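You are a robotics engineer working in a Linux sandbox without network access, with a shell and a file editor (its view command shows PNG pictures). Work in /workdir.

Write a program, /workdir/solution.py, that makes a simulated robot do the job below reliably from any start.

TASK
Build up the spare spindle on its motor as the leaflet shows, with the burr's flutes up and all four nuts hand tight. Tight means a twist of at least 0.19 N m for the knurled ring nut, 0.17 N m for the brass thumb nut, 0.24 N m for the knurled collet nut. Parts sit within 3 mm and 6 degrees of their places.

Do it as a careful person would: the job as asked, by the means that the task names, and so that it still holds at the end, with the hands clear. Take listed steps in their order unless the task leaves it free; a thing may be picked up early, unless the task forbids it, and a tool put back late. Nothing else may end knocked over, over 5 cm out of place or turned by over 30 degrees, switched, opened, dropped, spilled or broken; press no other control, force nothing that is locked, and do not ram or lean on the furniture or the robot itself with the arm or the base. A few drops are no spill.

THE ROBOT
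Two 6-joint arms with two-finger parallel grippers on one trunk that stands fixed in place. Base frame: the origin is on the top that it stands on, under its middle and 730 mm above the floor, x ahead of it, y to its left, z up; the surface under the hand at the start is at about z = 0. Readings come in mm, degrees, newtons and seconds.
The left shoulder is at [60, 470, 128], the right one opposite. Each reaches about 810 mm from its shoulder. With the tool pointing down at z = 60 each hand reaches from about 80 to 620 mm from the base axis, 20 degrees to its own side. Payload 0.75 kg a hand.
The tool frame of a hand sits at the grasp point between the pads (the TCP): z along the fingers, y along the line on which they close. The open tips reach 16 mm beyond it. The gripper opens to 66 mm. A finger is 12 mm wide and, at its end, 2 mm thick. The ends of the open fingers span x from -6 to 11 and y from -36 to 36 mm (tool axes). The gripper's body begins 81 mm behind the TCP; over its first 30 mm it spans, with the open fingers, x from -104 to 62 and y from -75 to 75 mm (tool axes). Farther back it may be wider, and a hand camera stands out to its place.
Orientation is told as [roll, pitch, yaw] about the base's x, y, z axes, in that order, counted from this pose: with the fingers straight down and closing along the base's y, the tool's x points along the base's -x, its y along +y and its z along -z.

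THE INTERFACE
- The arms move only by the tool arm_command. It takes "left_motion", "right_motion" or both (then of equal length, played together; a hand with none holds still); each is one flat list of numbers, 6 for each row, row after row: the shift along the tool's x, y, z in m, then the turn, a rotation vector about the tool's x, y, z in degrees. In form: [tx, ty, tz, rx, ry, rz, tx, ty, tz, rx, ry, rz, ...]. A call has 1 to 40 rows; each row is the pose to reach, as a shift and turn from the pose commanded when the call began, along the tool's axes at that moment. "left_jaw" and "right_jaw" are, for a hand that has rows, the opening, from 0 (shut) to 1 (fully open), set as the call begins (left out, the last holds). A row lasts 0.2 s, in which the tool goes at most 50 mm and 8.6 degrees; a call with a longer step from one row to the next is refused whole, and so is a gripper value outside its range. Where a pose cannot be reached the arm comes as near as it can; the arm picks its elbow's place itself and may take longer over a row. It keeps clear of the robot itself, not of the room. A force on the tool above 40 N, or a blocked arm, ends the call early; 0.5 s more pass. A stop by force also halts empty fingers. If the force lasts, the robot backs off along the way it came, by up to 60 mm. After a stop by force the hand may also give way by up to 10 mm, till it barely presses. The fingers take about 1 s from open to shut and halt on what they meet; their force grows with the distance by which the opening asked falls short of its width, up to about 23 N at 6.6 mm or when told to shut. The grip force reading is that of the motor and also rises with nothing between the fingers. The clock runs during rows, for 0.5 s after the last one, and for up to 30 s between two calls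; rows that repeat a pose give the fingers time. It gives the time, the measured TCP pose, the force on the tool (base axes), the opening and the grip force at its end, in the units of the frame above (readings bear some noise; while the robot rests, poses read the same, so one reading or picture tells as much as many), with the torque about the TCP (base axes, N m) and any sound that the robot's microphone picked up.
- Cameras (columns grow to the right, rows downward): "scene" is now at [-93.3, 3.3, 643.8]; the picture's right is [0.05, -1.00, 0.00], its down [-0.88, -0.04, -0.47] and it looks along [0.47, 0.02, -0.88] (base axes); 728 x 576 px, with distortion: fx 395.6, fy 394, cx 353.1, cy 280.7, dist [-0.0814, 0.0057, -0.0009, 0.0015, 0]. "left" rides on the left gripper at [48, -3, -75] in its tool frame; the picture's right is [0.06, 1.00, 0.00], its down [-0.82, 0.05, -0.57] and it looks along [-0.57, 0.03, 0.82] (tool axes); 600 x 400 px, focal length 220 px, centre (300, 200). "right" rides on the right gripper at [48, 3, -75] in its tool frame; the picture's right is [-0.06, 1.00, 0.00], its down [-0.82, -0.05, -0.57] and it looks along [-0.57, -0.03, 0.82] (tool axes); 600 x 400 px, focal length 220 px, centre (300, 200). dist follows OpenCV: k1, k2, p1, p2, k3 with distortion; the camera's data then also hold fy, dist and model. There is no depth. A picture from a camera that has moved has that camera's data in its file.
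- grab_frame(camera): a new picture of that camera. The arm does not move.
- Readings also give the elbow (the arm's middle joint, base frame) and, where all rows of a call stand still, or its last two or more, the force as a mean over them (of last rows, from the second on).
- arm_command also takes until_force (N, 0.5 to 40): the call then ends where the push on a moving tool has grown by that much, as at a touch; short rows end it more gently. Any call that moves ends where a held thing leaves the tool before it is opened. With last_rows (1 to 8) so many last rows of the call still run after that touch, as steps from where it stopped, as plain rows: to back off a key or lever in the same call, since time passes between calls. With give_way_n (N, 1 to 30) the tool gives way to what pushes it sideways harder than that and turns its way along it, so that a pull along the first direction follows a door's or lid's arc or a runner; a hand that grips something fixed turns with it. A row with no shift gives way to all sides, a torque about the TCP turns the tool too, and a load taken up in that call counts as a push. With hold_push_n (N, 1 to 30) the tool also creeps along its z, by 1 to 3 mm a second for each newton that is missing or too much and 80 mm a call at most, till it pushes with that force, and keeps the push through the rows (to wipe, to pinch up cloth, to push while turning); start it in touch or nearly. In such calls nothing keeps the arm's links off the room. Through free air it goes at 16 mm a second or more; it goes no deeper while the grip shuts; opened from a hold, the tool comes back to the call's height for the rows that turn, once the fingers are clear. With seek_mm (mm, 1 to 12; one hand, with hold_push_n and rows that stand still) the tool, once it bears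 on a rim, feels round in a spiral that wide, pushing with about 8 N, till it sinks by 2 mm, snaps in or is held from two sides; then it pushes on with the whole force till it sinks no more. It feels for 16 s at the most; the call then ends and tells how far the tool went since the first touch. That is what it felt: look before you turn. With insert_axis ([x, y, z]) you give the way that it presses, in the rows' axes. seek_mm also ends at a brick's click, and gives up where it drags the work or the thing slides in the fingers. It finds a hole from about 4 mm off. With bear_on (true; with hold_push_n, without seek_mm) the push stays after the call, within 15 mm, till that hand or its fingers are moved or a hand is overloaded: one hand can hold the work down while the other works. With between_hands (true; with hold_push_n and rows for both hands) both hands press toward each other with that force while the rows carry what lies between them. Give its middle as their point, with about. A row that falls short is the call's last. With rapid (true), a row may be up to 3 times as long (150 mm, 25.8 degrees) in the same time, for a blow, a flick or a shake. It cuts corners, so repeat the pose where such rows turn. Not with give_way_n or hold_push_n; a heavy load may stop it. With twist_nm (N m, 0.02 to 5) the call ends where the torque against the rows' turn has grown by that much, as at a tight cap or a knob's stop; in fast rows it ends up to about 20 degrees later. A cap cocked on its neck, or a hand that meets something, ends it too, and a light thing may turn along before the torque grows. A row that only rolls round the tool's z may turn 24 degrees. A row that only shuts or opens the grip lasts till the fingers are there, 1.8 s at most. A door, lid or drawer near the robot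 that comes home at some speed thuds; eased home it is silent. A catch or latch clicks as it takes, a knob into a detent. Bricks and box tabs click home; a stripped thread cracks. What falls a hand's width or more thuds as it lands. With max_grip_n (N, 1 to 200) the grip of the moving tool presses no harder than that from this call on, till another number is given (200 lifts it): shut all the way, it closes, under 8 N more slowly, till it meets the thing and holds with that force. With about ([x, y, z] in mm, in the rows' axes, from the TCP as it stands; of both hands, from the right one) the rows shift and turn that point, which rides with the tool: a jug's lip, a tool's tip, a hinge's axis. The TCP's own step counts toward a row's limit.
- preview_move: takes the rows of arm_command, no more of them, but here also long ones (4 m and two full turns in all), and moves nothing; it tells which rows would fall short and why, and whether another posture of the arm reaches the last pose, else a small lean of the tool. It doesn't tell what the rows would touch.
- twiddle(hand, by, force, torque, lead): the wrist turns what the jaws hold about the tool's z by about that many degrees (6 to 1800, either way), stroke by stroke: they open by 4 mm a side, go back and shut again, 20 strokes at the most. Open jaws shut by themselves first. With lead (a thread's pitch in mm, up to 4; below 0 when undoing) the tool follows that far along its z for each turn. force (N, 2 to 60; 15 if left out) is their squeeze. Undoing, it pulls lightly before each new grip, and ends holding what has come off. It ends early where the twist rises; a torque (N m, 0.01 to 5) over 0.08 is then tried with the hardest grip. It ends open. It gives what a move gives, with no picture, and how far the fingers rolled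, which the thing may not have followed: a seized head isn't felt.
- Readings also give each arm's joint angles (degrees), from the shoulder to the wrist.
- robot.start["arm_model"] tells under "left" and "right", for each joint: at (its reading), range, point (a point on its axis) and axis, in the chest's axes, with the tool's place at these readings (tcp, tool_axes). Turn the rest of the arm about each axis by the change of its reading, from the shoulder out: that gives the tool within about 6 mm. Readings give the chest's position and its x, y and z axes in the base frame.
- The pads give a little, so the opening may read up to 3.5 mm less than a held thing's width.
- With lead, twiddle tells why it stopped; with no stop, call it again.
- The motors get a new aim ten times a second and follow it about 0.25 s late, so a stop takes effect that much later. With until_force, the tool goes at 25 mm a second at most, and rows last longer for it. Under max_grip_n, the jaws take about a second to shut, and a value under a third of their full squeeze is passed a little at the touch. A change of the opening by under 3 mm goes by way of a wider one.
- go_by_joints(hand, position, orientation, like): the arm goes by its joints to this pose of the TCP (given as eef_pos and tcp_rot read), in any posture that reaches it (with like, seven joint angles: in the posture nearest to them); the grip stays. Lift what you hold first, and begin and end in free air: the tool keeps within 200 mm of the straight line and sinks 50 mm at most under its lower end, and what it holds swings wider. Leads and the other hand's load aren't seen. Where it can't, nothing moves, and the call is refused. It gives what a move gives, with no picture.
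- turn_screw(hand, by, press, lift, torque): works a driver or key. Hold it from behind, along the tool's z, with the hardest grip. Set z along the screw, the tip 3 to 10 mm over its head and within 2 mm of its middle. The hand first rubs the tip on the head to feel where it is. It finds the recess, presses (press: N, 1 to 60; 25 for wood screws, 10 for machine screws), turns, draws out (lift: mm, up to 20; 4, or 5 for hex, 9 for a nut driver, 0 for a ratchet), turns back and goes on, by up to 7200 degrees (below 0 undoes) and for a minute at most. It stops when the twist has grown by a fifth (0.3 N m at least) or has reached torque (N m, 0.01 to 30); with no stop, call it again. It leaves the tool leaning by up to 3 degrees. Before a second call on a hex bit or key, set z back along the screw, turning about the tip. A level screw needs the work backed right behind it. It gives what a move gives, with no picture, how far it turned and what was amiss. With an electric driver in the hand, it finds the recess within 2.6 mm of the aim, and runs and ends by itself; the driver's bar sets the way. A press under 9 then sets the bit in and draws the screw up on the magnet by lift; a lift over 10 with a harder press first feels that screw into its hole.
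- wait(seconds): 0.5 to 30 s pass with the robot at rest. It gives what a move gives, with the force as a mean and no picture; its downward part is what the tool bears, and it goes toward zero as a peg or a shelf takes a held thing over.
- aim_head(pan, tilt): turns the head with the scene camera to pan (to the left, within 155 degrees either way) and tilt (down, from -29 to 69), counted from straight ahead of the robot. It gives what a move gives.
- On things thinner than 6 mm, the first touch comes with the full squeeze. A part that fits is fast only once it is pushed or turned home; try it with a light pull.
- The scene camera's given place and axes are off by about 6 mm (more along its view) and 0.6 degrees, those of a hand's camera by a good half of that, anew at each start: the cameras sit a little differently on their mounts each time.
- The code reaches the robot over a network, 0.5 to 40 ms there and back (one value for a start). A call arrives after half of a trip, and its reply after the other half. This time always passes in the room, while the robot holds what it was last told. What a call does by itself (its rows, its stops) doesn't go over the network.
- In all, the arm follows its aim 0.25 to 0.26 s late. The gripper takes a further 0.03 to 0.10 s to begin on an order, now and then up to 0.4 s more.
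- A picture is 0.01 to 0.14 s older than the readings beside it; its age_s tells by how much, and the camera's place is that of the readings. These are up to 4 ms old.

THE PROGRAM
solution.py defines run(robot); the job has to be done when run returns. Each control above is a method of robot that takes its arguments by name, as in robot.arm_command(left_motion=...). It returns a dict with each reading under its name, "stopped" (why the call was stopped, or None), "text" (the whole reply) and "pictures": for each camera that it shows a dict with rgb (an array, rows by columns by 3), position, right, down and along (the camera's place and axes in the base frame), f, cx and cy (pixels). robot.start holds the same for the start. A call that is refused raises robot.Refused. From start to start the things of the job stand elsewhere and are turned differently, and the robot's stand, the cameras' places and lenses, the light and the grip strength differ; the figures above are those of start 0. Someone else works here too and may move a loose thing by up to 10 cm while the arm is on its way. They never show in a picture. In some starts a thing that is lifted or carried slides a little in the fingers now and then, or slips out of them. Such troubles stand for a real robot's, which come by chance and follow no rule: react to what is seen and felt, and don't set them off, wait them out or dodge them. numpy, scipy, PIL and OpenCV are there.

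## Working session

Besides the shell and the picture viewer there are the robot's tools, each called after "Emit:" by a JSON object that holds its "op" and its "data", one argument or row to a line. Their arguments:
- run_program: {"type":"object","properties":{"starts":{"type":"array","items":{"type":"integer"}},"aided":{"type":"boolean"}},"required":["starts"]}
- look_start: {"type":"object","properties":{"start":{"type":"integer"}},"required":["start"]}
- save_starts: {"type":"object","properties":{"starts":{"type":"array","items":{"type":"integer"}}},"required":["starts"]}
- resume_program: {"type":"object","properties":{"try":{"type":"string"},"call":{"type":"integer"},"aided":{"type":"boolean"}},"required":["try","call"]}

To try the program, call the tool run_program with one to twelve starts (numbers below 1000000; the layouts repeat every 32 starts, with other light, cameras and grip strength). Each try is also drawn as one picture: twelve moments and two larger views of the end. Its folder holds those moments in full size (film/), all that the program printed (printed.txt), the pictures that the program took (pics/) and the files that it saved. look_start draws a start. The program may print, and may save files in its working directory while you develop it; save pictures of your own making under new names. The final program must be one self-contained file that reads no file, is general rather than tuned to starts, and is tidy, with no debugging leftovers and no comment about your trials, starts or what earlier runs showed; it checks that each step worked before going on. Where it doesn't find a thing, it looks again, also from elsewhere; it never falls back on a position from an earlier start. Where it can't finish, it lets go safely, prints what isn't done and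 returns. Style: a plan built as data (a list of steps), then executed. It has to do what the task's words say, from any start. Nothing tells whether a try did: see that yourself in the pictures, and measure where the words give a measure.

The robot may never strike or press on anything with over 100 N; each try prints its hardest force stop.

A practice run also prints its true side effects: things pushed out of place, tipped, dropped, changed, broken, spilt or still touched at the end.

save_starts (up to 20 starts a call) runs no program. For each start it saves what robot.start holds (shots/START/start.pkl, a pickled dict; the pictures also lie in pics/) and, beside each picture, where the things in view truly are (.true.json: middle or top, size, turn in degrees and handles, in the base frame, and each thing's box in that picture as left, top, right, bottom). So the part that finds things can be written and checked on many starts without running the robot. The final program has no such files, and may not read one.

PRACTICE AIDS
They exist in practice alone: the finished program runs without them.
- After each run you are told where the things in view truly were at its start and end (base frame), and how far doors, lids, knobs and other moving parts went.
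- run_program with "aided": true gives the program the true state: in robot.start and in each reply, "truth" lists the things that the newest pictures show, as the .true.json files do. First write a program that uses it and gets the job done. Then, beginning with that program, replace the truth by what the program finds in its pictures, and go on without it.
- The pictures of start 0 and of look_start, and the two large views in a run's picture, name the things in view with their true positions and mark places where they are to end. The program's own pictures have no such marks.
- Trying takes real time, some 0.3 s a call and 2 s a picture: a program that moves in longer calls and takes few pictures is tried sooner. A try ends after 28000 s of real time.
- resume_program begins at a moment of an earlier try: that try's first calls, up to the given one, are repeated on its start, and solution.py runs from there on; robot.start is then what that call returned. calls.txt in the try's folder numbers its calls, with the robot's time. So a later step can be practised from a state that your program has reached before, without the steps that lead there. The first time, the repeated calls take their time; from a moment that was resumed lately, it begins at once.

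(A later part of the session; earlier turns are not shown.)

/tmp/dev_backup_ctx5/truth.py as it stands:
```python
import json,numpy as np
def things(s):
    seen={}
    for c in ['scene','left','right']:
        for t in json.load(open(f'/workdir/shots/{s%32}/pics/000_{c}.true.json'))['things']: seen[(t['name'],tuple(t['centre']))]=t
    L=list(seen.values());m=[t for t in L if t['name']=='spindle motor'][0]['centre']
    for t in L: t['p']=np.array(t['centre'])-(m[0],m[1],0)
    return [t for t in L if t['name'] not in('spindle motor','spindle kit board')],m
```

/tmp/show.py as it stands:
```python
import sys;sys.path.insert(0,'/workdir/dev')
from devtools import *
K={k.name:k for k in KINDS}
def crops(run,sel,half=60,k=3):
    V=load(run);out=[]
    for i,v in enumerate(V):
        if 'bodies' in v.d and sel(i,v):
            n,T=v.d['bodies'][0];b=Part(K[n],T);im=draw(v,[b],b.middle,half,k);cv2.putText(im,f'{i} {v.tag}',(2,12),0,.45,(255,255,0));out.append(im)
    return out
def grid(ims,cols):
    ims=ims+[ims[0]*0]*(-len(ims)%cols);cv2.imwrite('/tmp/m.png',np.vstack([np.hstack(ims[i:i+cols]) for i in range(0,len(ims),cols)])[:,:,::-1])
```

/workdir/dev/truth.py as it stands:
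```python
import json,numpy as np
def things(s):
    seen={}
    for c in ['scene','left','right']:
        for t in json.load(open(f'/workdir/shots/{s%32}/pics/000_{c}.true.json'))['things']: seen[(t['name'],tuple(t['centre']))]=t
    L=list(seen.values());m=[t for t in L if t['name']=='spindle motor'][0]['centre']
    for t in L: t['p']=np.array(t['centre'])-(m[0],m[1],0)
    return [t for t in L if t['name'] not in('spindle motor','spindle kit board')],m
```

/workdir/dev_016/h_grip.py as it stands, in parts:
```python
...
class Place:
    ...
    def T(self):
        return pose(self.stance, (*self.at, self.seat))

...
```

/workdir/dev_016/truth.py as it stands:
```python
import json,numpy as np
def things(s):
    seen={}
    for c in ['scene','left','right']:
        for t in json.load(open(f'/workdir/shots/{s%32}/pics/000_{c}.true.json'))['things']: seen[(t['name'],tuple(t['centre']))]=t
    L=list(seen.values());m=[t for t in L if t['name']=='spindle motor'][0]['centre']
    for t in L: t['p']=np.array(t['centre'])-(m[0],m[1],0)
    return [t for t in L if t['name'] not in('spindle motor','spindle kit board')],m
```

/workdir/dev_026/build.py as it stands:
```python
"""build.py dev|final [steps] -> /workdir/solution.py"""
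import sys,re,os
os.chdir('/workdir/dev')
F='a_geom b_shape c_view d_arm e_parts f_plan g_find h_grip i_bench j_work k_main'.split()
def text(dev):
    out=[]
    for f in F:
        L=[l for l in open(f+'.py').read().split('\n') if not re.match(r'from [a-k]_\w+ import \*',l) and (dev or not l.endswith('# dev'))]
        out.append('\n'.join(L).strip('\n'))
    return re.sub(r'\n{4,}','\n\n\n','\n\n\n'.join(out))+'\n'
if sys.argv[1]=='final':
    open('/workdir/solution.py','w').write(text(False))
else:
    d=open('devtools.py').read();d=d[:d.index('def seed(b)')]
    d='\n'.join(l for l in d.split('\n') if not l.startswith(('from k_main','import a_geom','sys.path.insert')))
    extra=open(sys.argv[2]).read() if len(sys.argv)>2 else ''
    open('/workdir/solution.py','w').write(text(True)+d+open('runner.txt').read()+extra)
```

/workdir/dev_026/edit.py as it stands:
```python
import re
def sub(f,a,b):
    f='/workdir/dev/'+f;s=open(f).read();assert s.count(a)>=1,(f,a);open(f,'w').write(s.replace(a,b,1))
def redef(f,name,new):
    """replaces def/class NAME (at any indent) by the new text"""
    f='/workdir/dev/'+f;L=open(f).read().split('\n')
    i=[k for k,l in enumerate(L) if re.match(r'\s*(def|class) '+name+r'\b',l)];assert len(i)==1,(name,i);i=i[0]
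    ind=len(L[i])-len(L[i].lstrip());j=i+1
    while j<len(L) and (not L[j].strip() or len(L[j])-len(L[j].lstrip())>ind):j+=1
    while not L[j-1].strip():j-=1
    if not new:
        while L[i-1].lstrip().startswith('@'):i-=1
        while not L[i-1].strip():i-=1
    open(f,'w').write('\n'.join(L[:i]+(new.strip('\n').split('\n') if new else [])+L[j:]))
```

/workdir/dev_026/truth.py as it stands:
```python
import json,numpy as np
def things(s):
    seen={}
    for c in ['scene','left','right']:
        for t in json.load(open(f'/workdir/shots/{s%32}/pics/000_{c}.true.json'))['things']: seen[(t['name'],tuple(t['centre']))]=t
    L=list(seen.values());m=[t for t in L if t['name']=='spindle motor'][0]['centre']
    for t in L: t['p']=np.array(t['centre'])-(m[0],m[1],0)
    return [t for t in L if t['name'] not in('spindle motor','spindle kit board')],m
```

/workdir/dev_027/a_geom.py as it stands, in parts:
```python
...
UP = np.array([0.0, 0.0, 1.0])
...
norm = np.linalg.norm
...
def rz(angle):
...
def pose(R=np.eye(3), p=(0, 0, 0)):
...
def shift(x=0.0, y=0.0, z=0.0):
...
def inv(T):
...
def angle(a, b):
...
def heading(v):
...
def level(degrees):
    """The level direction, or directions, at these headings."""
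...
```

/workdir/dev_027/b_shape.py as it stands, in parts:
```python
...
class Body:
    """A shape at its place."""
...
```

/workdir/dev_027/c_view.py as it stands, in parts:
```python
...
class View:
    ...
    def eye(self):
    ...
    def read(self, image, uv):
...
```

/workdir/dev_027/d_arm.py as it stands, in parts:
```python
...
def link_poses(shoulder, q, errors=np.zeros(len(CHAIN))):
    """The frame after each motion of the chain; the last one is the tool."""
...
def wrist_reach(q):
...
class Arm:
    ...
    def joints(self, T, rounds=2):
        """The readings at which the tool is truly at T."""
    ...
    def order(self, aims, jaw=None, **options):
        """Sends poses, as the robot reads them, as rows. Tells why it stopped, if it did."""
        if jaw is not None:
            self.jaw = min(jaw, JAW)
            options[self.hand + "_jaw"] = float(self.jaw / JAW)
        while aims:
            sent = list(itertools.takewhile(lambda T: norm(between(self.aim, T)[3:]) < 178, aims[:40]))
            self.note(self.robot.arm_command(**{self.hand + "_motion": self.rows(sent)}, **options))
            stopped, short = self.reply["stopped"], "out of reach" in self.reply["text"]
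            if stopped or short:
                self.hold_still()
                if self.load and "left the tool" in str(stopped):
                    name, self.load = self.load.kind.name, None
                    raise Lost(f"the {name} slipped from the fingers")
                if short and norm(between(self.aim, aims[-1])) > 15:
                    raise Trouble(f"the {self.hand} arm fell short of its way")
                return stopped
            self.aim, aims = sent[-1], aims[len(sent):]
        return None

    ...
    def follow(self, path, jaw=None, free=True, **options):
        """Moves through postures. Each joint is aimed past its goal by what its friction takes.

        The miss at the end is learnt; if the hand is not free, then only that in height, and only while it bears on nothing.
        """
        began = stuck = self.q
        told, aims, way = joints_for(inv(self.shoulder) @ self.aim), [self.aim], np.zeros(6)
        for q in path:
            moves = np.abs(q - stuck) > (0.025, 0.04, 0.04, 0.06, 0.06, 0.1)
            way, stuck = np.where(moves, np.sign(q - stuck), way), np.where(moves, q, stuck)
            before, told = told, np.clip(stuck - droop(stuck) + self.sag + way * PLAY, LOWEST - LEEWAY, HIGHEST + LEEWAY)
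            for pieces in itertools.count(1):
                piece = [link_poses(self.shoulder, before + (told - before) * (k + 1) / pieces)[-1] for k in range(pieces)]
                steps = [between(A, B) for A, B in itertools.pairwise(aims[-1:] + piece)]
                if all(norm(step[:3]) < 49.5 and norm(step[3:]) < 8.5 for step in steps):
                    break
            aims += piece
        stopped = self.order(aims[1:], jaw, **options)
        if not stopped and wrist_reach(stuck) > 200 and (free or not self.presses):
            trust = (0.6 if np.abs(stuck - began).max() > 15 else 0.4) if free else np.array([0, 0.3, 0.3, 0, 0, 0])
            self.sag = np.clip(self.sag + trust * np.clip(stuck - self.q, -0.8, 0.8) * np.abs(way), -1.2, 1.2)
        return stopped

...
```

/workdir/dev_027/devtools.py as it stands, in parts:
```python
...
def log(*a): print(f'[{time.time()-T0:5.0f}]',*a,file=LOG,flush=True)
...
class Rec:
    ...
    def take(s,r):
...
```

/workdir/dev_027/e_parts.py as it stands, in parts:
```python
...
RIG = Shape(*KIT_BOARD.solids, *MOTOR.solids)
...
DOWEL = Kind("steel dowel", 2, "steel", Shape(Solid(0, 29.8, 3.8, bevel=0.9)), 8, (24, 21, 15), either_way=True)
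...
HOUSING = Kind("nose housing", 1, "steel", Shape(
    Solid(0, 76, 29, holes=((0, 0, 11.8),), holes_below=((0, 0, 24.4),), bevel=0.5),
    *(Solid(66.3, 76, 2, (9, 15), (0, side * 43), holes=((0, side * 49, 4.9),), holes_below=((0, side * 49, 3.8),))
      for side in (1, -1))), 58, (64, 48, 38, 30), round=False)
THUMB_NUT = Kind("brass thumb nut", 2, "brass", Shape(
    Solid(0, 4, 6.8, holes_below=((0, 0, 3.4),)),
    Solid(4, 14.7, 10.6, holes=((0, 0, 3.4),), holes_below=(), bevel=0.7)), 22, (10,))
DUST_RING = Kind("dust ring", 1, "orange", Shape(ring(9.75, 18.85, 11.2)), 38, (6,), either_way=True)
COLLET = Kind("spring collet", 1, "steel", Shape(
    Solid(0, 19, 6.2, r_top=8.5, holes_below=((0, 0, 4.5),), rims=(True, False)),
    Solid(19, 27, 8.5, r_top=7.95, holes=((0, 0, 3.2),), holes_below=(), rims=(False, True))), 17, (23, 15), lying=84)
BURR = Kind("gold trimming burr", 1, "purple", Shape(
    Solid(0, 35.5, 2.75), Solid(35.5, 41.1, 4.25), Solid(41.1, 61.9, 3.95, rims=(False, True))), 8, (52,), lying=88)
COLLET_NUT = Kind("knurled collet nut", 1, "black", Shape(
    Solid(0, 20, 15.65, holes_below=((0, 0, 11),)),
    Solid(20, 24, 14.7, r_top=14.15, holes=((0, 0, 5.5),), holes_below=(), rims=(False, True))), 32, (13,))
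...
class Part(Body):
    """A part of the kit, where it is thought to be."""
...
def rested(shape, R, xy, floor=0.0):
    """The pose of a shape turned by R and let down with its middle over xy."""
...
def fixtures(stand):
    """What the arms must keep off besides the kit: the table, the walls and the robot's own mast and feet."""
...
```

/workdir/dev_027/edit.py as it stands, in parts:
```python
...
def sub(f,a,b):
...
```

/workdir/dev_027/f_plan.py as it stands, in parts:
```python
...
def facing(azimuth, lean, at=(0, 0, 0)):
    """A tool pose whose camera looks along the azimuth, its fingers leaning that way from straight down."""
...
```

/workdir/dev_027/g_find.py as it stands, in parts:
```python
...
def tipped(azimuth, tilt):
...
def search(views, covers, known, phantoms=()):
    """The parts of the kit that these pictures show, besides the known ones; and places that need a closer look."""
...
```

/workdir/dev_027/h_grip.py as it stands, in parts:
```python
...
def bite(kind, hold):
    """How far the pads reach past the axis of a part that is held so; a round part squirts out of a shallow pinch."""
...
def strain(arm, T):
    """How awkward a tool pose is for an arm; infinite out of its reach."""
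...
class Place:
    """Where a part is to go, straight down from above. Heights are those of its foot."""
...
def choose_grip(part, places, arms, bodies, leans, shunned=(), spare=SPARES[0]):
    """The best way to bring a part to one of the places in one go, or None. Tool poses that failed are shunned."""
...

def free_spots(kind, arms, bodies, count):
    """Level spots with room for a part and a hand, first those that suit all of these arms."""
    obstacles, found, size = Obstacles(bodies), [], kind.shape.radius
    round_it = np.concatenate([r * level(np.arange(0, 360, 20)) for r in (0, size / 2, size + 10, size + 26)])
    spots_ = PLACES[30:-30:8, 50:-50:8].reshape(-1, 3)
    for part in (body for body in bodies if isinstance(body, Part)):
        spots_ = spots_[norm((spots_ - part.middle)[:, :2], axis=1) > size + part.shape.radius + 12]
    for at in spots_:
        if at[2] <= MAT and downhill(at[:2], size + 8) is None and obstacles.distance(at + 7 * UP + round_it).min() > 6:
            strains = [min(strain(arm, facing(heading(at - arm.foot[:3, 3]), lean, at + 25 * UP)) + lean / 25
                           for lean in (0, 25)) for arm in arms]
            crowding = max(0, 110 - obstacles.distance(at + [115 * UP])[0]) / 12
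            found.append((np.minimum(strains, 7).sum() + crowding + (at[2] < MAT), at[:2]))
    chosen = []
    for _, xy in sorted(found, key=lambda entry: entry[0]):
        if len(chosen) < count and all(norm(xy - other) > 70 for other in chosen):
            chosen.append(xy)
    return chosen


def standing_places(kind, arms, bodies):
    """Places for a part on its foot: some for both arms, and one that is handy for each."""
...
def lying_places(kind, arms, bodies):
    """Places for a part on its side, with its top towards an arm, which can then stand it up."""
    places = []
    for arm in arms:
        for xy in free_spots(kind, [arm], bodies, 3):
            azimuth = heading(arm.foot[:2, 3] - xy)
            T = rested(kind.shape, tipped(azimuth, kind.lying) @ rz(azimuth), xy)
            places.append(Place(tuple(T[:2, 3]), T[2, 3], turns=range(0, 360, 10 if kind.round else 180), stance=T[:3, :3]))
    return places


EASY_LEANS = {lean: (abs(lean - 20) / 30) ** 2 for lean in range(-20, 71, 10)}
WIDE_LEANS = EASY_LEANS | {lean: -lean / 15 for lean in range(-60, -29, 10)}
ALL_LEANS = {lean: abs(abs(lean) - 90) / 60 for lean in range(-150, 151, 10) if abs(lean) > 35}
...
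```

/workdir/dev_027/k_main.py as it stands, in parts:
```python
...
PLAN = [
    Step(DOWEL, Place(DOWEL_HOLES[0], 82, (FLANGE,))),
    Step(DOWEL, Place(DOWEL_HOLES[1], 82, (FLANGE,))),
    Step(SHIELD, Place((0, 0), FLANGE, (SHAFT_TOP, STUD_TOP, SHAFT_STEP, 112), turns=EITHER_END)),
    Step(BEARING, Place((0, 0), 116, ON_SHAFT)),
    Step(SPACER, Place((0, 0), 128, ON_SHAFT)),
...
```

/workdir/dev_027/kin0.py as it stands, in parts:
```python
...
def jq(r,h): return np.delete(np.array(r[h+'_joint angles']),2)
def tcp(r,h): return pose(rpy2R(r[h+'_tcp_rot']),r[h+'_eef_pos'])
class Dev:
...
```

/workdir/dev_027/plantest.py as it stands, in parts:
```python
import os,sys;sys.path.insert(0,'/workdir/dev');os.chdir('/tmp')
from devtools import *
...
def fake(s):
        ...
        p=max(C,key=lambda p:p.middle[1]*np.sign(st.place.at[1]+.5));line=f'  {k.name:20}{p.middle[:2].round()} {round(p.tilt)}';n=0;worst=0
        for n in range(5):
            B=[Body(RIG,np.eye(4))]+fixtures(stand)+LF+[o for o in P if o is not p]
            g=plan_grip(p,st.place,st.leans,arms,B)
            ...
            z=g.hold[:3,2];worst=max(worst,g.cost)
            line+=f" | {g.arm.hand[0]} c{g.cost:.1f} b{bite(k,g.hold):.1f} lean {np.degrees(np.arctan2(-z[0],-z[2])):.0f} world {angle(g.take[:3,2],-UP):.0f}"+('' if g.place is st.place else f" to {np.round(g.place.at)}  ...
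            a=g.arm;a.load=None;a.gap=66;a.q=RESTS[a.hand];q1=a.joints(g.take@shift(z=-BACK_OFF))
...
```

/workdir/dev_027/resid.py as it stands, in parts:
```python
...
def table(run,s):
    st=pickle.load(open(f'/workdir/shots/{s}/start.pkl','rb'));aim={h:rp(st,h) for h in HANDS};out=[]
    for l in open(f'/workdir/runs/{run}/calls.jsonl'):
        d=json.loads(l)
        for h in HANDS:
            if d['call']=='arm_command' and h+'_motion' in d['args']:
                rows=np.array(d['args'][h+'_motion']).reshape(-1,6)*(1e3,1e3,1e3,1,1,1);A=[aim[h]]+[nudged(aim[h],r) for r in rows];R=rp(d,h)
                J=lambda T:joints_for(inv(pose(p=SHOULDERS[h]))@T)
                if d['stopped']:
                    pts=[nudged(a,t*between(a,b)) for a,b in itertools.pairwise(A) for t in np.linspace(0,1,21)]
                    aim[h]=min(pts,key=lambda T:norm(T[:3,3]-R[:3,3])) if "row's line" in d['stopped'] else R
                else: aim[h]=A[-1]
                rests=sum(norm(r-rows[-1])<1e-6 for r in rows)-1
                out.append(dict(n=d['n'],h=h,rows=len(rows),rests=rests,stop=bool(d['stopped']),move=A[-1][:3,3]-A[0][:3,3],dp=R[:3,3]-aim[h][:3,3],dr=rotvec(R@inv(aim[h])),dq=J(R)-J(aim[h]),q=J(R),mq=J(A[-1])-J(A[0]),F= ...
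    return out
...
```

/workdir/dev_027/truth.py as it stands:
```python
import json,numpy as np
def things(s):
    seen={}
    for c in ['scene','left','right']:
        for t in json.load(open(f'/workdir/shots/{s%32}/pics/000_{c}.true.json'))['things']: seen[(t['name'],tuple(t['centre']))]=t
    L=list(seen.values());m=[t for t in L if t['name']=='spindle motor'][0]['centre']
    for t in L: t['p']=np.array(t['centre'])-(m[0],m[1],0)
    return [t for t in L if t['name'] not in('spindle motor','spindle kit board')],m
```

View /tmp/m.png

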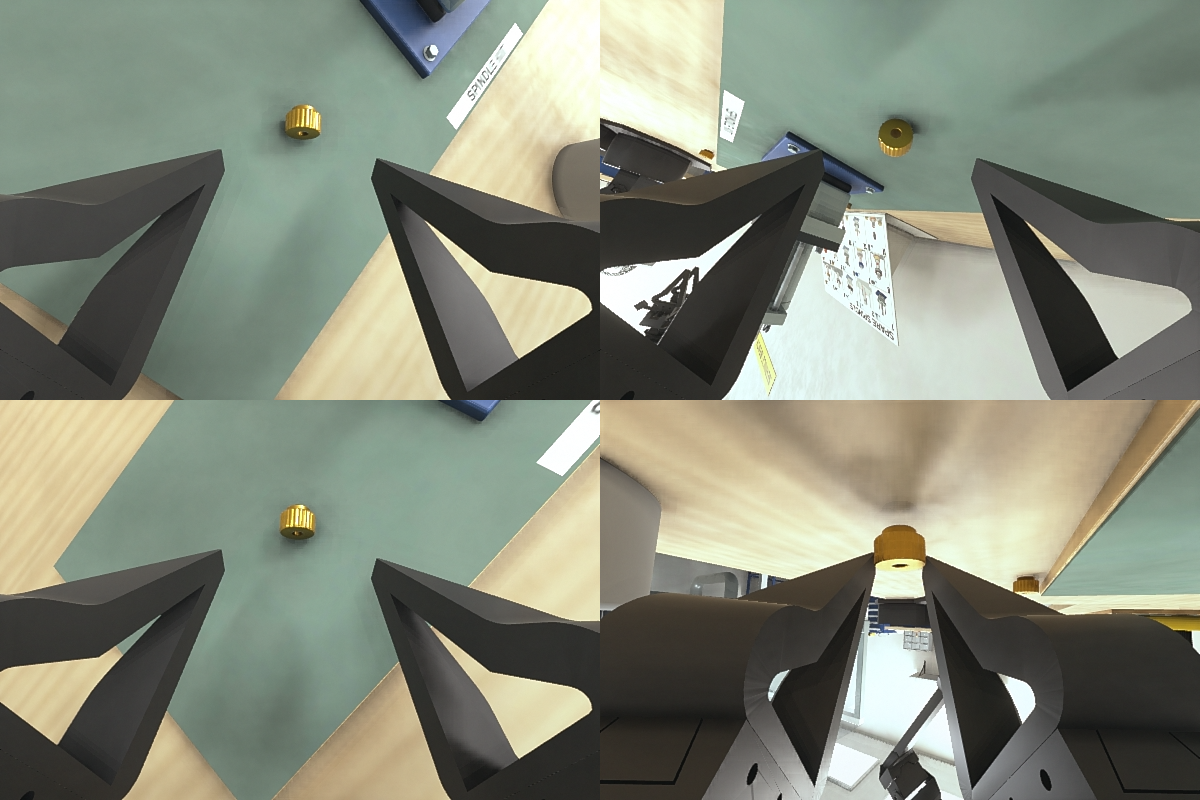

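```bash
cd /workdir; export OPENBLAS_NUM_THREADS=1; sed -n 330,346p dev/d_arm.py; sed -n 74,80p dev/d_arm.py; cat > /tmp/at.py <<'EOF'
import sys,glob,re;sys.path.insert(0,'/tmp')
from show import *
R=[]
for r in sorted(glob.glob('/workdir/runs/02[3-9]_start*')):
    L=open(r+'/log.txt').read().split('\n')
    for i,l in enumerate(L):
        if ' grip ' not in l:continue
        q=np.array([float(x) for x in re.findall(r'\[([^\[\]]*)\]',l)[-2].split()])
        for l2 in L[i+1:i+5]:
            if m:=re.search(r' at \[(.*?)\] \[(.*?)\]',l2):
                e=np.array(m[1].split(),float);T=link_poses(np.eye(4),q)[-1];w=T[:3,:3]@e[:3]
                R.append((wrist_reach(q),norm(e[:3]),w[2],w@level(q[0]),norm(eval(m[2])),r[14:],q));break
A=np.array([r[:5] for r in R])
for a,b in((0,150),(150,175),(175,200),(200,230),(230,300),(300,400),(400,700)):
    s=A[(A[:,0]>=a)&(A[:,0]<b)];print(a,b,len(s),'err med %.1f max %.1f  z %.1f+-%.1f radial %.1f+-%.1f'%(np.median(s[:,1]),s[:,1].max(),s[:,2].mean(),s[:,2].std(),s[:,3].mean(),s[:,3].std()))
for r in sorted(R,key=lambda r:-r[1])[:12]:print(np.round(r[:5],1),r[5],r[6])
print()
for r in sorted(R,key=lambda r:-r[4])[:8]:print(np.round(r[:5],1),r[5],r[6])
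EOF
timeout 200 python /tmp/at.py
```

```text
        rows = max(1, math.ceil(max(norm(move[:3]), 3 * norm(move[3:])) / step))
        path = [self.joints(nudged(start, move * (k + 1) / rows)) for k in range(rows)]
        if joint_room(path[-1]) < -3:
            raise Trouble(f"the {self.hand} arm cannot reach there")
        return self.follow(path, jaw, **options)

    def settle(self, T, near=0.5, tries=4):
        """Corrects till the tool is that near T."""
        for _ in range(tries):
            miss = between(self.tool, T)
            if norm(miss[:3]) < near and norm(miss[3:]) < near + 0.3 or self.glide(T):
                break

    def steered(self, point, xy, rise=0.0):
        """The tool's pose if the wrist, which has least friction, bends to bring a point of the tool over xy.

        The elbow makes the rise; the shoulder, which sticks most, stays as it is.
    waist = math.atan2(y, x)
    c, s, cf, sf = math.cos(waist), math.sin(waist), math.cos(lift + bend), math.sin(lift + bend)
    M = (np.array([[c * cf, s * cf, -sf], [-s, c, 0], [c * sf, s * sf, cf]]) @ T[:3, :3]).tolist()
    return np.degrees([waist, lift - offset, bend + offset,
                       math.atan2(M[1][2], M[0][2]), math.acos(max(-1, min(1, M[2][2]))), math.atan2(M[2][1], -M[2][0])])


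0 150 2 err med 2.5 max 3.0  z -1.3+-0.3 radial -0.3+-0.6
150 175 7 err med 2.4 max 3.4  z -0.9+-0.8 radial 0.0+-0.8
175 200 23 err med 2.1 max 4.5  z -1.0+-0.8 radial -0.8+-1.1
200 230 58 err med 0.8 max 10.1  z -0.2+-0.8 radial 0.0+-0.9
230 300 212 err med 0.8 max 3.3  z -0.1+-0.7 radial 0.0+-0.6
300 400 240 err med 0.7 max 2.5  z -0.1+-0.5 radial 0.1+-0.5
400 700 279 err med 0.9 max 5.0  z -0.3+-1.1 radial 0.0+-0.6
[225.1  10.1   2.1   5.   37. ] 024_start155 [-103.   -6.  145.    2.   60.    4.]
[577.8   5.   -4.4  -2.    2.5] 025_start181 [-73.  54.  38.   3.  78.   3.]
[197.    4.5  -2.1  -3.2  23.7] 027_start213 [-63.  -5. 152. 108.  20.  75.]
[555.8   3.9  -3.8  -0.6   8.9] 027_start221 [-59.  47.  53.  -3.  78. -15.]
[561.8   3.9  -3.7  -1.   14.6] 023_start74 [-47.  50.  52.  -3.  59.  -4.]
[560.7   3.8  -3.6  -0.8  13.6] 024_start157 [-81.  50.  53.   2.  46. -10.]
[436.6   3.7  -2.6  -2.6   4. ] 025_start191 [-57.  24.  96.  -1.  62. -25.]
[574.6   3.7  -3.6  -0.5  16.2] 026_start216 [-72.  53.  42.  -3.  72.  -4.]
[553.8   3.7   2.4   2.6   9.8] 023_start96 [-59.  47.  55.   0.  68.  -1.]
[560.3   3.5  -3.3  -1.    3.3] 026_start208 [84. 49. 52.  2. 80. -3.]
[164.3   3.4  -2.2  -0.9   1.2] 024_start144 [-21. -21. 155.  -1.  43.  -6.]
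[569.1   3.4  -3.1  -0.4  13.4] 027_start238 [-73.  53.  49.  -0.  49.   6.]

[225.1  10.1   2.1   5.   37. ] 024_start155 [-103.   -6.  145.    2.   60.    4.]
[197.    4.5  -2.1  -3.2  23.7] 027_start213 [-63.  -5. 152. 108.  20.  75.]
[277.7   2.    1.4   1.5  16.7] 025_start184 [ -22.   -1.  133.    5.   47. -126.]
[574.6   3.7  -3.6  -0.5  16.2] 026_start216 [-72.  53.  42.  -3.  72.  -4.]
[561.8   3.9  -3.7  -1.   14.6] 023_start74 [-47.  50.  52.  -3.  59.  -4.]
[568.5   1.5   0.7   0.6  13.8] 026_start201 [ 88.  55.  51.  16.  35. -26.]
[560.7   3.8  -3.6  -0.8  13.6] 024_start157 [-81.  50.  53.   2.  46. -10.]
[572.    2.4  -2.3  -0.5  13.6] 027_start221 [-45.  53.  46. -11.  90. -36.]
```

```bash
cd /workdir; export OPENBLAS_NUM_THREADS=1; cat > /tmp/drop.py <<'EOF'
import sys,glob,re,json;sys.path.insert(0,'/tmp')
from show import *
from truth import things
for r in sorted(glob.glob('/workdir/runs/02[0-9]_start*')):
    try:L=open(r+'/log.txt').read().split('\n')
    except Exception:continue
    if not any('left the tool' in l for l in L):continue
    C={d['n']:d for d in map(json.loads,open(r+'/calls.jsonl'))};m=things(int(r.split('start')[1])%32)[1]
    for i,l in enumerate(L):
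        if g:=re.search(r'# (\d+) .*row (\d+) \((\w+) hand\): the held',l):
            n=int(g[1]);h=g[3];p=np.array(C[n][h+'_eef_pos'])-(m[0],m[1],0)
            k=max(j for j in C if j<n and h+'_eef_pos' in C[j]);p0=np.array(C[k][h+'_eef_pos'])-(m[0],m[1],0)
            name=re.search(r'TROUBLE the (.*) slipped',' '.join(L[i:i+3]))
            nx=next((x for x in L[i:] if 'TRUE' in x),'');t=re.search(r'TRUE \[(.*?)\] tilt (\d+)',nx)
            if name and t:
                e=np.array(t[1].split(),float)
                print(r[14:].replace('_start','.'),name[1][-9:],'row',g[2],'/',len(C[n]['args'][h+'_motion'])//6,'at',p.round().astype(int),'moved',(p-p0).round().astype(int),'then',(e-p)[:2].round().astype(int),t[2])
EOF
timeout 200 python /tmp/drop.py | tr -s ' '
```

```text
020.101 thumb nut row 7 / 16 at [-180 51 211] moved [ 3 -9 168] then [-52 -13] 180
020.117 thumb nut row 14 / 20 at [ -49 -120 244] moved [ 89 161 196] then [ 49 169] 0
020.120 nd shield row 8 / 22 at [168 176 177] moved [ -5 -149 118] then [ 3 117] 10
020.120 l bearing row 12 / 29 at [ 78 190 147] moved [ 48 -155 95] then [-13 64] 0
020.120 e housing row 10 / 18 at [ 57 167 360] moved [ 6 -12 249] then [ 14 -10] 0
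020.16 l bearing row 8 / 27 at [-199 132 116] moved [ 38 -118 73] then [ 199 -132] 0
021.63 nd shield row 4 / 4 at [ 78 174 69] moved [ 0 1 26] then [-4 -7] 0
021.63 nd shield row 7 / 22 at [ 82 185 237] moved [ 7 24 178] then [ -6 -13] 0
023.105 l bearing row 8 / 21 at [-104 131 196] moved [130 -64 159] then [-78 46] 0
023.46 nd shield row 8 / 22 at [158 118 196] moved [ -18 -157 138] then [ 30 110] 6
023.46 thumb nut row 20 / 20 at [-187 62 42] moved [-170 183 -13] then [ 205 -278] 0
024.146 e housing row 10 / 20 at [ 42 274 319] moved [ 23 -45 213] then [ 9 46] 0
024.155 e housing row 10 / 40 at [-57 227 317] moved [ 13 -24 243] then [-16 -33] 90
025.175 l bearing row 40 / 40 at [217 32 192] moved [ 318 -259 137] then [-167 193] 0
025.175 ng collet row 9 / 32 at [ -83 -127 158] moved [ 77 18 103] then [-59 -67] 83
026.215 e housing row 8 / 26 at [148 62 131] moved [-50 79 74] then [ 44 -46] 90
026.220 ng collet row 13 / 25 at [ 49 -144 340] moved [ 3 17 274] then [-8 64] 83
027.195 thumb nut row 9 / 28 at [ -23 -164 202] moved [-109 -58 149] then [-137 15] 0
027.221 l bearing row 1 / 23 at [153 382 43] moved [ 1 -3 2] then [ 279 -432] 0
027.248 eel dowel row 8 / 34 at [ 65 -378 241] moved [ -2 -3 202] then [-37 406] 0
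027.248 l bearing row 1 / 36 at [ 32 342 56] moved [ 3 -2 3] then [-107 -30] 0
027.248 thumb nut row 1 / 17 at [-180 -131 44] moved [0 2 4] then [180 180] 0
027.248 ollet nut row 11 / 28 at [ 6 -175 146] moved [ 52 179 97] then [-18 -71] 0
```

```bash
cd /workdir; cat > /tmp/e10.py <<'EOF'
import sys;sys.path.insert(0,'/workdir/dev')
from edit import *
sub('h_grip.py','''def free_spots(kind, arms, bodies, count):
''','''def spot_strain(arm, at, lying):
    """How awkward a spot is for an arm. A part that stands there may be taken from above or aslant; one that lies is
    put down from above and has to be taken aslant."""
    azimuth = heading(at - arm.foot[:3, 3])
    above, aslant = (strain(arm, facing(azimuth, lean, at + 25 * UP)) for lean in (0, 40 if lying else 25))
    return above + aslant if lying else min(above, aslant + 1)


def free_spots(kind, arms, bodies, count, lying=False):
''')
sub('h_grip.py','''            strains = [min(strain(arm, facing(heading(at - arm.foot[:3, 3]), lean, at + 25 * UP)) + lean / 25
                           for lean in (0, 25)) for arm in arms]
''','''            strains = [spot_strain(arm, at, lying) for arm in arms]
''')
sub('h_grip.py','for xy in free_spots(kind, [arm], bodies, 3):','for xy in free_spots(kind, [arm], bodies, 3, lying=True):')
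sub('plantest.py','''world {angle(g.take[:3,2],-UP):.0f}"''','''world {angle(g.take[:3,2],-UP):.0f} q{g.arm.joints(g.take)[2:5].round().astype(int)}"''')
sub('plantest.py','''        for n in range(5):
''','''        for n in range(5*(p.tilt>40 or 'LYING' not in os.environ)):
''')
EOF
python /tmp/e10.py;  export OPENBLAS_NUM_THREADS=1 LYING=1; (timeout 550 python dev/plantest.py 2 20 21 28 29 > /tmp/p_a2.txt 2>&1 &  timeout 550 python dev/plantest.py 14 23 26 16 3 > /tmp/p_b2.txt 2>&1; wait); cat /tmp/p_a2.txt /tmp/p_b2.txt | grep -v -E 'missing' | tr -s ' ' | cut -c1-250
```

```text
2 brass thumb nut [-150. -206.] 180 | r c26.4 b2.7 lean 140 world 40 q[ 98 -10 90] to [ -85. -211.] 90 | r c11.5 b7.4 lean 50 world 40 q[ 95 -17 91] to [ -15. -180.] 0 | r c0.3 b10.5 lean -0 world 0 q[109 0 56]
layout 2 -290.0 19
20 nose housing [-198. 83.] 90 | l c14.9 b6.0 lean 90 world 0 q[114 0 55] to [ -5. 289.] 90 | l c8.9 b10.8 lean 50 world 40 q[117 28 80]
20 brass thumb nut [ 159. -268.] 90 | r c18.8 b6.6 lean 100 world 10 q[100 -7 49] to [ -85. -235.] 90 | r c11.5 b7.4 lean 50 world 40 q[101 -17 88] to [ -15. -180.] 0 | r c0.3 b10.5 lean -0 world 0 q[109 0 56]
layout 20 -290.0 43
21 brass thumb nut [161. 20.] 90 | l c22.4 b-0.1 lean 50 world 42 q[ 85 -53 47] to [-183. -132.] 0 | l c0.0 b10.5 lean -0 world 0 q[44 0 83]
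layout 21 -290.0 13
28 nose housing [-206. 170.] 90 | l c9.0 b10.8 lean 50 world 40 q[127 35 71]
28 spring collet [159. -95.] 84 | r c11.4 b5.5 lean 80 world 4 q[58 -3 73] to [ -84. -241.] 84 | r c2.9 b5.7 lean 40 world 44 q[ 97 -18 93]
layout 28 -290.0 27
29 nose housing [219. 181.] 90 | l c18.7 b6.0 lean 90 world 0 q[81 0 68] to [ -7. 289.] 90 | l c12.9 b9.2 lean 60 world 30 q[123 19 74] to [ 57. 180.] 0 | l c0.3 b17.3 lean 10 world 10 q[120 1 51]
29 spring collet [160. 36.] 84 | l c12.0 b4.5 lean 90 world 6 q[62 -4 78] to [-85. 241.] 84 | l c2.7 b5.7 lean 40 world 44 q[114 13 87]
layout 29 -240.0 41
14 steel dowel [ 162. -264.] 90 | r c24.7 b1.2 lean -70 world 20 q[107 -21 39] to [-182. 99.] 90 | l c10.4 b1.9 lean 70 world 20 q[96 3 77]
14 nose housing [-36. 405.] 90 | l c16.3 b6.0 lean 90 world 0 q[148 0 50] to [ -5. 289.] 90 | l c8.9 b10.8 lean 50 world 40 q[117 28 80]
layout 14 -290.0 100
23 steel dowel [ 161. -113.] 90 | r c23.7 b1.5 lean -90 world 0 q[57 0 76] to [-182. 99.] 90 | l c11.4 b1.9 lean 70 world 20 q[96 3 77]
23 nose housing [212. -20.] 90 | l c17.6 b7.2 lean 110 world 20 q[40 14 71] to [ -5. 289.] 90 | l c8.9 b10.8 lean 50 world 40 q[117 28 80]
layout 23 -290.0 85
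26 steel dowel [ 161. -129.] 90 | r c24.9 b1.2 lean -70 world 20 q[ 80 -20 54] to [-182. 99.] 90 | l c11.4 b1.9 lean 70 world 20 q[96 3 77]
layout 26 -290.0 68
16 knurled collet nut [ 171. -299.] 90 | r c10.3 b7.2 lean 110 world 20 q[109 -17 37] to [ -60. -240.] 90 | r c3.2 b10.8 lean 50 world 40 q[101 -20 88]
layout 16 -290.0 17
3 steel dowel [-132. -279.] 90 | r c16.5 b0.5 lean 50 world 40 q[149 -53 53]
layout 3 -290.0 52
```

```bash
cd /workdir; export OPENBLAS_NUM_THREADS=1; cat > /tmp/sp.py <<'EOF'
import sys;sys.path.insert(0,'/workdir/dev')
from plantest import *
for s in map(int,sys.argv[1:]):
    stand,arms,P,LF=fake(s);p=[p for p in P if p.kind is DOWEL and p.tilt>60][0];B=[Body(RIG,np.eye(4))]+fixtures(stand)+LF+[o for o in P if o is not p]
    for arm in arms:
        for xy in free_spots(DOWEL,[arm],B,4,True):
            az=heading(arm.foot[:2,3]-xy);T=rested(DOWEL.shape,tipped(az,90)@rz(az),xy);t=time.time()
            g=choose_grip(Part(DOWEL,T),[PLAN[1].place],arms,B,EASY_LEANS)
            print(s,arm.hand,xy,round(spot_strain(arm,np.r_[xy,12],True),1),g and (g.arm.hand,round(g.cost,1),round(bite(DOWEL,g.hold),1),round(angle(g.hold[:3,2],-UP)),g.arm.joints(g.take).round(),g.arm.joints(g.place.pose(g.spin)@inv(g.hold)).round()),round(time.time()-t,1))
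EOF
(timeout 300 python /tmp/sp.py 26 > /tmp/a.txt & timeout 300 python /tmp/sp.py 14 > /tmp/b.txt; wait); cat /tmp/a.txt /tmp/b.txt | sed 's/np.float64//g; s/array//g' | tr -s ' '
```

```text
26 left [-87. 276.] inf ('left', (8.8), (1.8), 50, ([-49., 19., 116., -0., 85., 0.]), ([-84., 19., 101., 60., 52., -99.])) 1.3
26 left [-15. 276.] inf ('left', (10.2), (1.8), 60, ([-37., 19., 110., -0., 81., 0.]), ([ -86., 20., 105., 76., 55., -115.])) 0.9
26 left [ -87. -300.] inf ('right', (10.7), (1.8), 60, ([ 69., 12., 122., -16., 73., -24.]), ([ 86., 21., 104., -75., 55., 114.])) 1.4
26 left [225. 60.] inf None 0.2
26 right [-183. 84.] 4.9 ('left', (11.4), (1.9), 70, ([-85., 27., 96., 3., 77., 8.]), ([ -88., 23., 108., 88., 61., -127.])) 1.1
26 right [-87. 276.] inf ('left', (10.2), (1.8), 50, ([-69., 14., 124., 20., 78., 21.]), ([-84., 19., 101., 60., 52., -99.])) 1.3
26 right [-15. 276.] inf ('left', (9.5), (1.8), 50, ([-60., 17., 119., 28., 76., 31.]), ([-84., 19., 101., 60., 52., -99.])) 1.7
26 right [ -87. -300.] inf ('right', (8.7), (1.8), 50, ([ 54., 23., 109., -0., 88., 0.]), ([ 84., 19., 100., -60., 52., 99.])) 1.0
14 left [-87. 228.] inf ('left', (11.3), (1.9), 70, ([-56., 10., 120., -0., 70., 0.]), ([ -88., 23., 108., 88., 61., -127.])) 0.8
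14 left [-15. 180.] inf ('left', (11.3), (1.9), 70, ([-50., 23., 100., -0., 77., 0.]), ([ -88., 23., 108., 88., 61., -127.])) 0.8
14 left [-15. 252.] inf ('left', (8.7), (1.8), 50, ([-41., 28., 99., -0., 93., 0.]), ([-84., 19., 101., 60., 52., -99.])) 1.1
14 left [ 57. 180.] inf ('left', (10.2), (1.8), 60, ([-42., 38., 77., -0., 95., -0.]), ([ -86., 20., 105., 76., 55., -115.])) 1.0
14 right [-183. 84.] 4.9 ('left', (11.4), (1.9), 70, ([-85., 27., 96., 3., 77., 8.]), ([ -88., 23., 108., 88., 61., -127.])) 1.1
14 right [-87. 228.] inf ('left', (9.2), (1.8), 50, ([-72., 20., 114., 18., 83., 21.]), ([-84., 19., 101., 60., 52., -99.])) 1.3
14 right [-15. 180.] inf ('left', (10.3), (1.8), 50, ([-25., 8., 134., -57., 49., -54.]), ([-84., 19., 101., 60., 52., -99.])) 1.2
14 right [-15. 252.] inf ('left', (10.0), (1.8), 50, ([-62., 20., 114., 27., 79., 31.]), ([-84., 19., 101., 60., 52., -99.])) 1.6
```

```bash
cd /workdir; cp dev_027/h_grip.py dev/h_grip.py; cat > /tmp/e11.py <<'EOF'
import sys;sys.path.insert(0,'/workdir/dev')
from edit import *
sub('h_grip.py','''with its top towards an arm, which can then stand it up."""''','''with either end towards an arm, which can then stand it up."""''')
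sub('h_grip.py','''        for xy in free_spots(kind, [arm], bodies, 3):
            azimuth = heading(arm.foot[:2, 3] - xy)
''','''        for xy, end in itertools.product(free_spots(kind, [arm], bodies, 3), (0,) if kind.either_way else (0, 180)):
            azimuth = heading(arm.foot[:2, 3] - xy) + end
''')
EOF
python /tmp/e11.py;  export OPENBLAS_NUM_THREADS=1 LYING=1; (timeout 550 python dev/plantest.py 2 20 21 28 29 9 5 13 > /tmp/p_a2.txt 2>&1 &  timeout 550 python dev/plantest.py 14 23 26 16 3 > /tmp/p_b2.txt 2>&1; wait); cat /tmp/p_a2.txt /tmp/p_b2.txt | grep -v -E 'missing' | tr -s ' ' | cut -c1-250
```

```text
2 brass thumb nut [-150. -206.] 180 | r c34.5 b3.3 lean -130 world 50 q[118 -41 77] to [ -10. -246.] 90 | r c21.0 b2.9 lean 50 world 42 q[ 153 -104 20] to [-183. 60.] 0 | r c0.3 b10.5 lean -0 world 0 q[51 0 79]
layout 2 -290.0 41
20 nose housing [-198. 83.] 90 | l c13.8 b6.0 lean 90 world 0 q[114 0 55] to [-42. 255.] 90 | l c8.1 b10.8 lean 50 world 40 q[99 0 95]
20 brass thumb nut [ 159. -268.] 90 | r c18.5 b6.6 lean 100 world 10 q[100 -7 49] to [ -91. -306.] 90 | r c11.0 b7.4 lean 50 world 40 q[111 0 87] to [ -15. -180.] 0 | r c0.3 b10.5 lean -0 world 0 q[109 0 56]
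layout 20 -290.0 55
21 brass thumb nut [161. 20.] 90 | l c22.4 b-0.1 lean 50 world 42 q[ 85 -53 47] to [-183. -132.] 0 | l c0.0 b10.5 lean -0 world 0 q[44 0 83]
layout 21 -290.0 16
28 nose housing [-206. 170.] 90 | l c9.0 b10.8 lean 50 world 40 q[127 35 71]
28 spring collet [159. -95.] 84 | r c10.7 b5.5 lean 80 world 4 q[58 -3 73] to [ -95. -311.] 84 | r c2.4 b5.7 lean 40 world 44 q[107 0 92]
layout 28 -290.0 37
29 nose housing [219. 181.] 90 | l c17.6 b6.0 lean 90 world 0 q[81 0 68] to [ 6. 255.] 90 | l c12.0 b10.8 lean 50 world 40 q[100 0 95] to [ 57. 180.] 0 | l c0.6 b17.3 lean 10 world 10 q[120 -2 51]
29 spring collet [160. 36.] 84 | l c11.0 b4.5 lean 90 world 6 q[62 -4 78] to [ -1. 285.] 84 | l c2.3 b5.7 lean 40 world 44 q[106 0 92]
layout 29 -240.0 60
9 brass thumb nut [-130. 100.] 90 | l c15.8 b3.0 lean 90 world 0 q[117 0 52] to [-20. 233.] 90 | l c9.4 b7.4 lean 50 world 40 q[97 0 94] to [ 9. -156.] 0 | r c0.3 b10.5 lean -0 world 0 q[100 0 59]
layout 9 -290.0 17
5 brass thumb nut [ 155. -295.] 56 | r c16.4 b8.9 lean -50 world 6 q[91 3 67] to [ -87. -204.] 0 | r c0.3 b10.5 lean -0 world 0 q[122 0 51]
layout 5 -290.0 15
13 nose housing [-135. 253.] 90 | l c12.0 b10.8 lean 50 world 40 q[126 -1 84] to [ 57. 180.] 0 | l c0.6 b17.3 lean 10 world 10 q[120 -2 51]
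layout 13 -240.0 4
14 steel dowel [ 162. -264.] 90 | r c22.1 b1.9 lean -110 world 20 q[106 -20 39] to [ 20. -266.] 90 | r c9.1 b1.8 lean 60 world 30 q[95 0 87]
14 nose housing [-36. 405.] 90 | l c15.2 b6.0 lean 90 world 0 q[148 0 50] to [-42. 255.] 90 | l c8.1 b10.8 lean 50 world 40 q[99 0 95]
layout 14 -290.0 94
23 steel dowel [ 161. -113.] 90 | r c22.8 b1.0 lean -100 world 10 q[ 60 -10 73] to [-231. -237.] 90 | r c11.3 b1.9 lean 70 world 20 q[123 0 67]
23 nose housing [212. -20.] 90 | l c16.3 b7.2 lean 110 world 20 q[40 14 71] to [ 25. 273.] 90 | l c8.1 b10.8 lean 50 world 40 q[ 87 0 100]
layout 23 -290.0 73
26 steel dowel [ 161. -129.] 90 | r c21.2 b1.9 lean -110 world 20 q[ 79 -20 54] to [ -78. -288.] 90 | r c8.7 b1.8 lean 50 world 40 q[109 0 88]
layout 26 -290.0 34
16 knurled collet nut [ 171. -299.] 90 | r c9.9 b6.6 lean 100 world 10 q[101 -6 49] to [ -23. -285.] 90 | r c2.6 b10.8 lean 50 world 40 q[95 0 95]
layout 16 -290.0 20
3 steel dowel [-132. -279.] 90 | r c16.5 b0.5 lean 50 world 40 q[149 -53 53]
layout 3 -290.0 32
```

```bash
cd /workdir; export OPENBLAS_NUM_THREADS=1; cat > /tmp/sp.py <<'EOF'
import sys;sys.path.insert(0,'/workdir/dev')
from plantest import *
for s in map(int,sys.argv[1:]):
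    stand,arms,P,LF=fake(s);p=[p for p in P if p.kind is THUMB_NUT and p.tilt>60][0]
    P=[o for o in P if o.kind in(THUMB_NUT,DUST_RING,COLLET,BURR,COLLET_NUT)]+[Part(HOUSING,shift(z=104))];B=[Body(RIG,np.eye(4))]+fixtures(stand)+LF+[o for o in P if o is not p];k=p.kind
    stops=standing_places(k,arms,B);arm=min(arms,key=lambda a:norm(a.foot[:3,3]-p.middle))
    for xy in free_spots(k,[arm],B,4)+free_spots(k,arms,B,3):
      for end in (0,180):
            az=heading(arm.foot[:2,3]-xy)+end;T=rested(k.shape,tipped(az,90)@rz(az),xy);t=time.time()
            pl=Place(tuple(T[:2,3]),T[2,3],stance=T[:3,:3])
            f=choose_grip(p,[pl],arms,B,ALL_LEANS)
            g=choose_grip(Part(k,T),stops,arms,B,WIDE_LEANS)
            print(s,xy,round(norm(xy-arm.foot[:2,3])),end,f and round(f.cost,1),g and (g.arm.hand,round(g.cost,1),round(bite(k,g.hold),1),g.arm.joints(g.take).round()[2:5]),round(time.time()-t,1))
EOF
(timeout 300 python /tmp/sp.py 2 > /tmp/a.txt & timeout 300 python /tmp/sp.py 21 > /tmp/b.txt; wait); cat /tmp/a.txt /tmp/b.txt | sed 's/np.float64//g; s/array//g' | tr -s ' '
```

```text
2 [ -87. -156.] 373 0 None ('right', (15.1), (2.9), ([ 145., -102., 19.])) 3.5
2 [ -87. -156.] 373 180 None None 1.9
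2 [ -15. -252.] 328 0 8.4 ('right', (15.7), (2.9), ([ 153., -104., 20.])) 2.9
2 [ -15. -252.] 328 180 None ('right', (5.8), (7.4), ([89., -0., 97.])) 2.9
2 [ -15. -180.] 386 0 None ('right', (14.8), (2.9), ([ 142., -101., 18.])) 3.0
2 [ -15. -180.] 386 180 None ('right', (11.6), (2.3), ([78., 10., 96.])) 1.9
2 [-231. -252.] 248 0 11.9 None 2.4
2 [-231. -252.] 248 180 None ('right', (6.9), (8.2), ([118., 0., 76.])) 2.9
2 [-183. -132.] 371 0 8.4 ('right', (15.0), (2.9), ([146., 111., 20.])) 3.7
2 [-183. -132.] 371 180 None ('right', (5.7), (7.4), ([ 76., 0., 102.])) 3.6
2 [ -87. -204.] 329 0 None ('right', (15.7), (2.9), ([153., 104., 20.])) 3.6
2 [ -87. -204.] 329 180 None None 2.7
2 [ -15. -180.] 386 0 None ('right', (14.8), (2.9), ([ 142., -101., 18.])) 2.8
2 [ -15. -180.] 386 180 None ('right', (11.6), (2.3), ([78., 10., 96.])) 4.5
21 [-15. 228.] 302 0 9.3 ('left', (17.5), (2.9), ([ 157., -101., 21.])) 2.0
21 [-15. 228.] 302 180 11.5 ('left', (3.9), (7.4), ([97., 0., 94.])) 1.8
21 [105. 228.] 396 0 9.3 ('left', (13.5), (2.9), ([140., -99., 18.])) 2.2
21 [105. 228.] 396 180 11.5 ('left', (17.1), (0.8), ([74., 10., 98.])) 2.0
21 [-87. 204.] 276 0 9.3 None 1.8
21 [-87. 204.] 276 180 11.5 None 1.2
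21 [ 81. 156.] 421 0 9.3 ('left', (13.6), (2.9), ([135., -95., 17.])) 3.0
21 [ 81. 156.] 421 180 11.5 ('left', (17.1), (0.8), ([ 65., -11., 103.])) 2.1
21 [-183. -132.] 574 0 9.3 ('right', (9.2), (2.9), ([ 73., 3., 106.])) 2.3
21 [-183. -132.] 574 180 18.6 ('right', (12.9), (2.9), ([141., 88., 29.])) 2.9
21 [ -87. -204.] 660 0 11.1 ('right', (7.4), (8.2), ([102., -14., 81.])) 3.8
21 [ -87. -204.] 660 180 None ('right', (8.4), (7.4), ([144., 72., 36.])) 4.1
21 [-183. 60.] 383 0 9.3 ('left', (13.7), (2.9), ([ 143., -110., 19.])) 2.3
21 [-183. 60.] 383 180 11.5 ('left', (3.9), (7.4), ([ 71., 0., 104.])) 2.0
```

```bash
cd /workdir; cat > /tmp/e12.py <<'EOF'
import sys;sys.path.insert(0,'/workdir/dev')
from edit import *
sub('d_arm.py','''        stopped = self.order(aims[1:], jaw, **options)
        if not stopped and wrist_reach(stuck) > 200 and (free or not self.presses):
            trust = (0.6 if np.abs(stuck - began).max() > 15 else 0.4) if free else np.array([0, 0.3, 0.3, 0, 0, 0])
''','''        stopped, short = self.order(aims[1:], jaw, **options), np.abs(stuck - began).max() < 15
        if not stopped and (short or wrist_reach(stuck) > 200) and (free or not self.presses):
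            trust = (0.4 if short else 0.6) if free else np.array([0, 0.3, 0.3, 0, 0, 0])
''')
EOF
python /tmp/e12.py; python dev/build.py final && python /tmp/lint.py | tail -2; python dev/build.py dev; rm -rf dev_028; cp -r dev dev_028
```

```text
2375 lines; longest 125 ; >125: 0
['        light = np.log(cv2.GaussianBlur(self.soft, (0, 0), 0.7) + 25)', '        light = np.log(soft + 25)', '        step = 1.2 ** round(math.log(max(spacing * norm(eye - body.shape.middle) / self.f, 1.0), 1.2))', '    r, g, b = np.moveaxis(np.log(soft / np.float32(green) + 0.03), 2, 0)']
```

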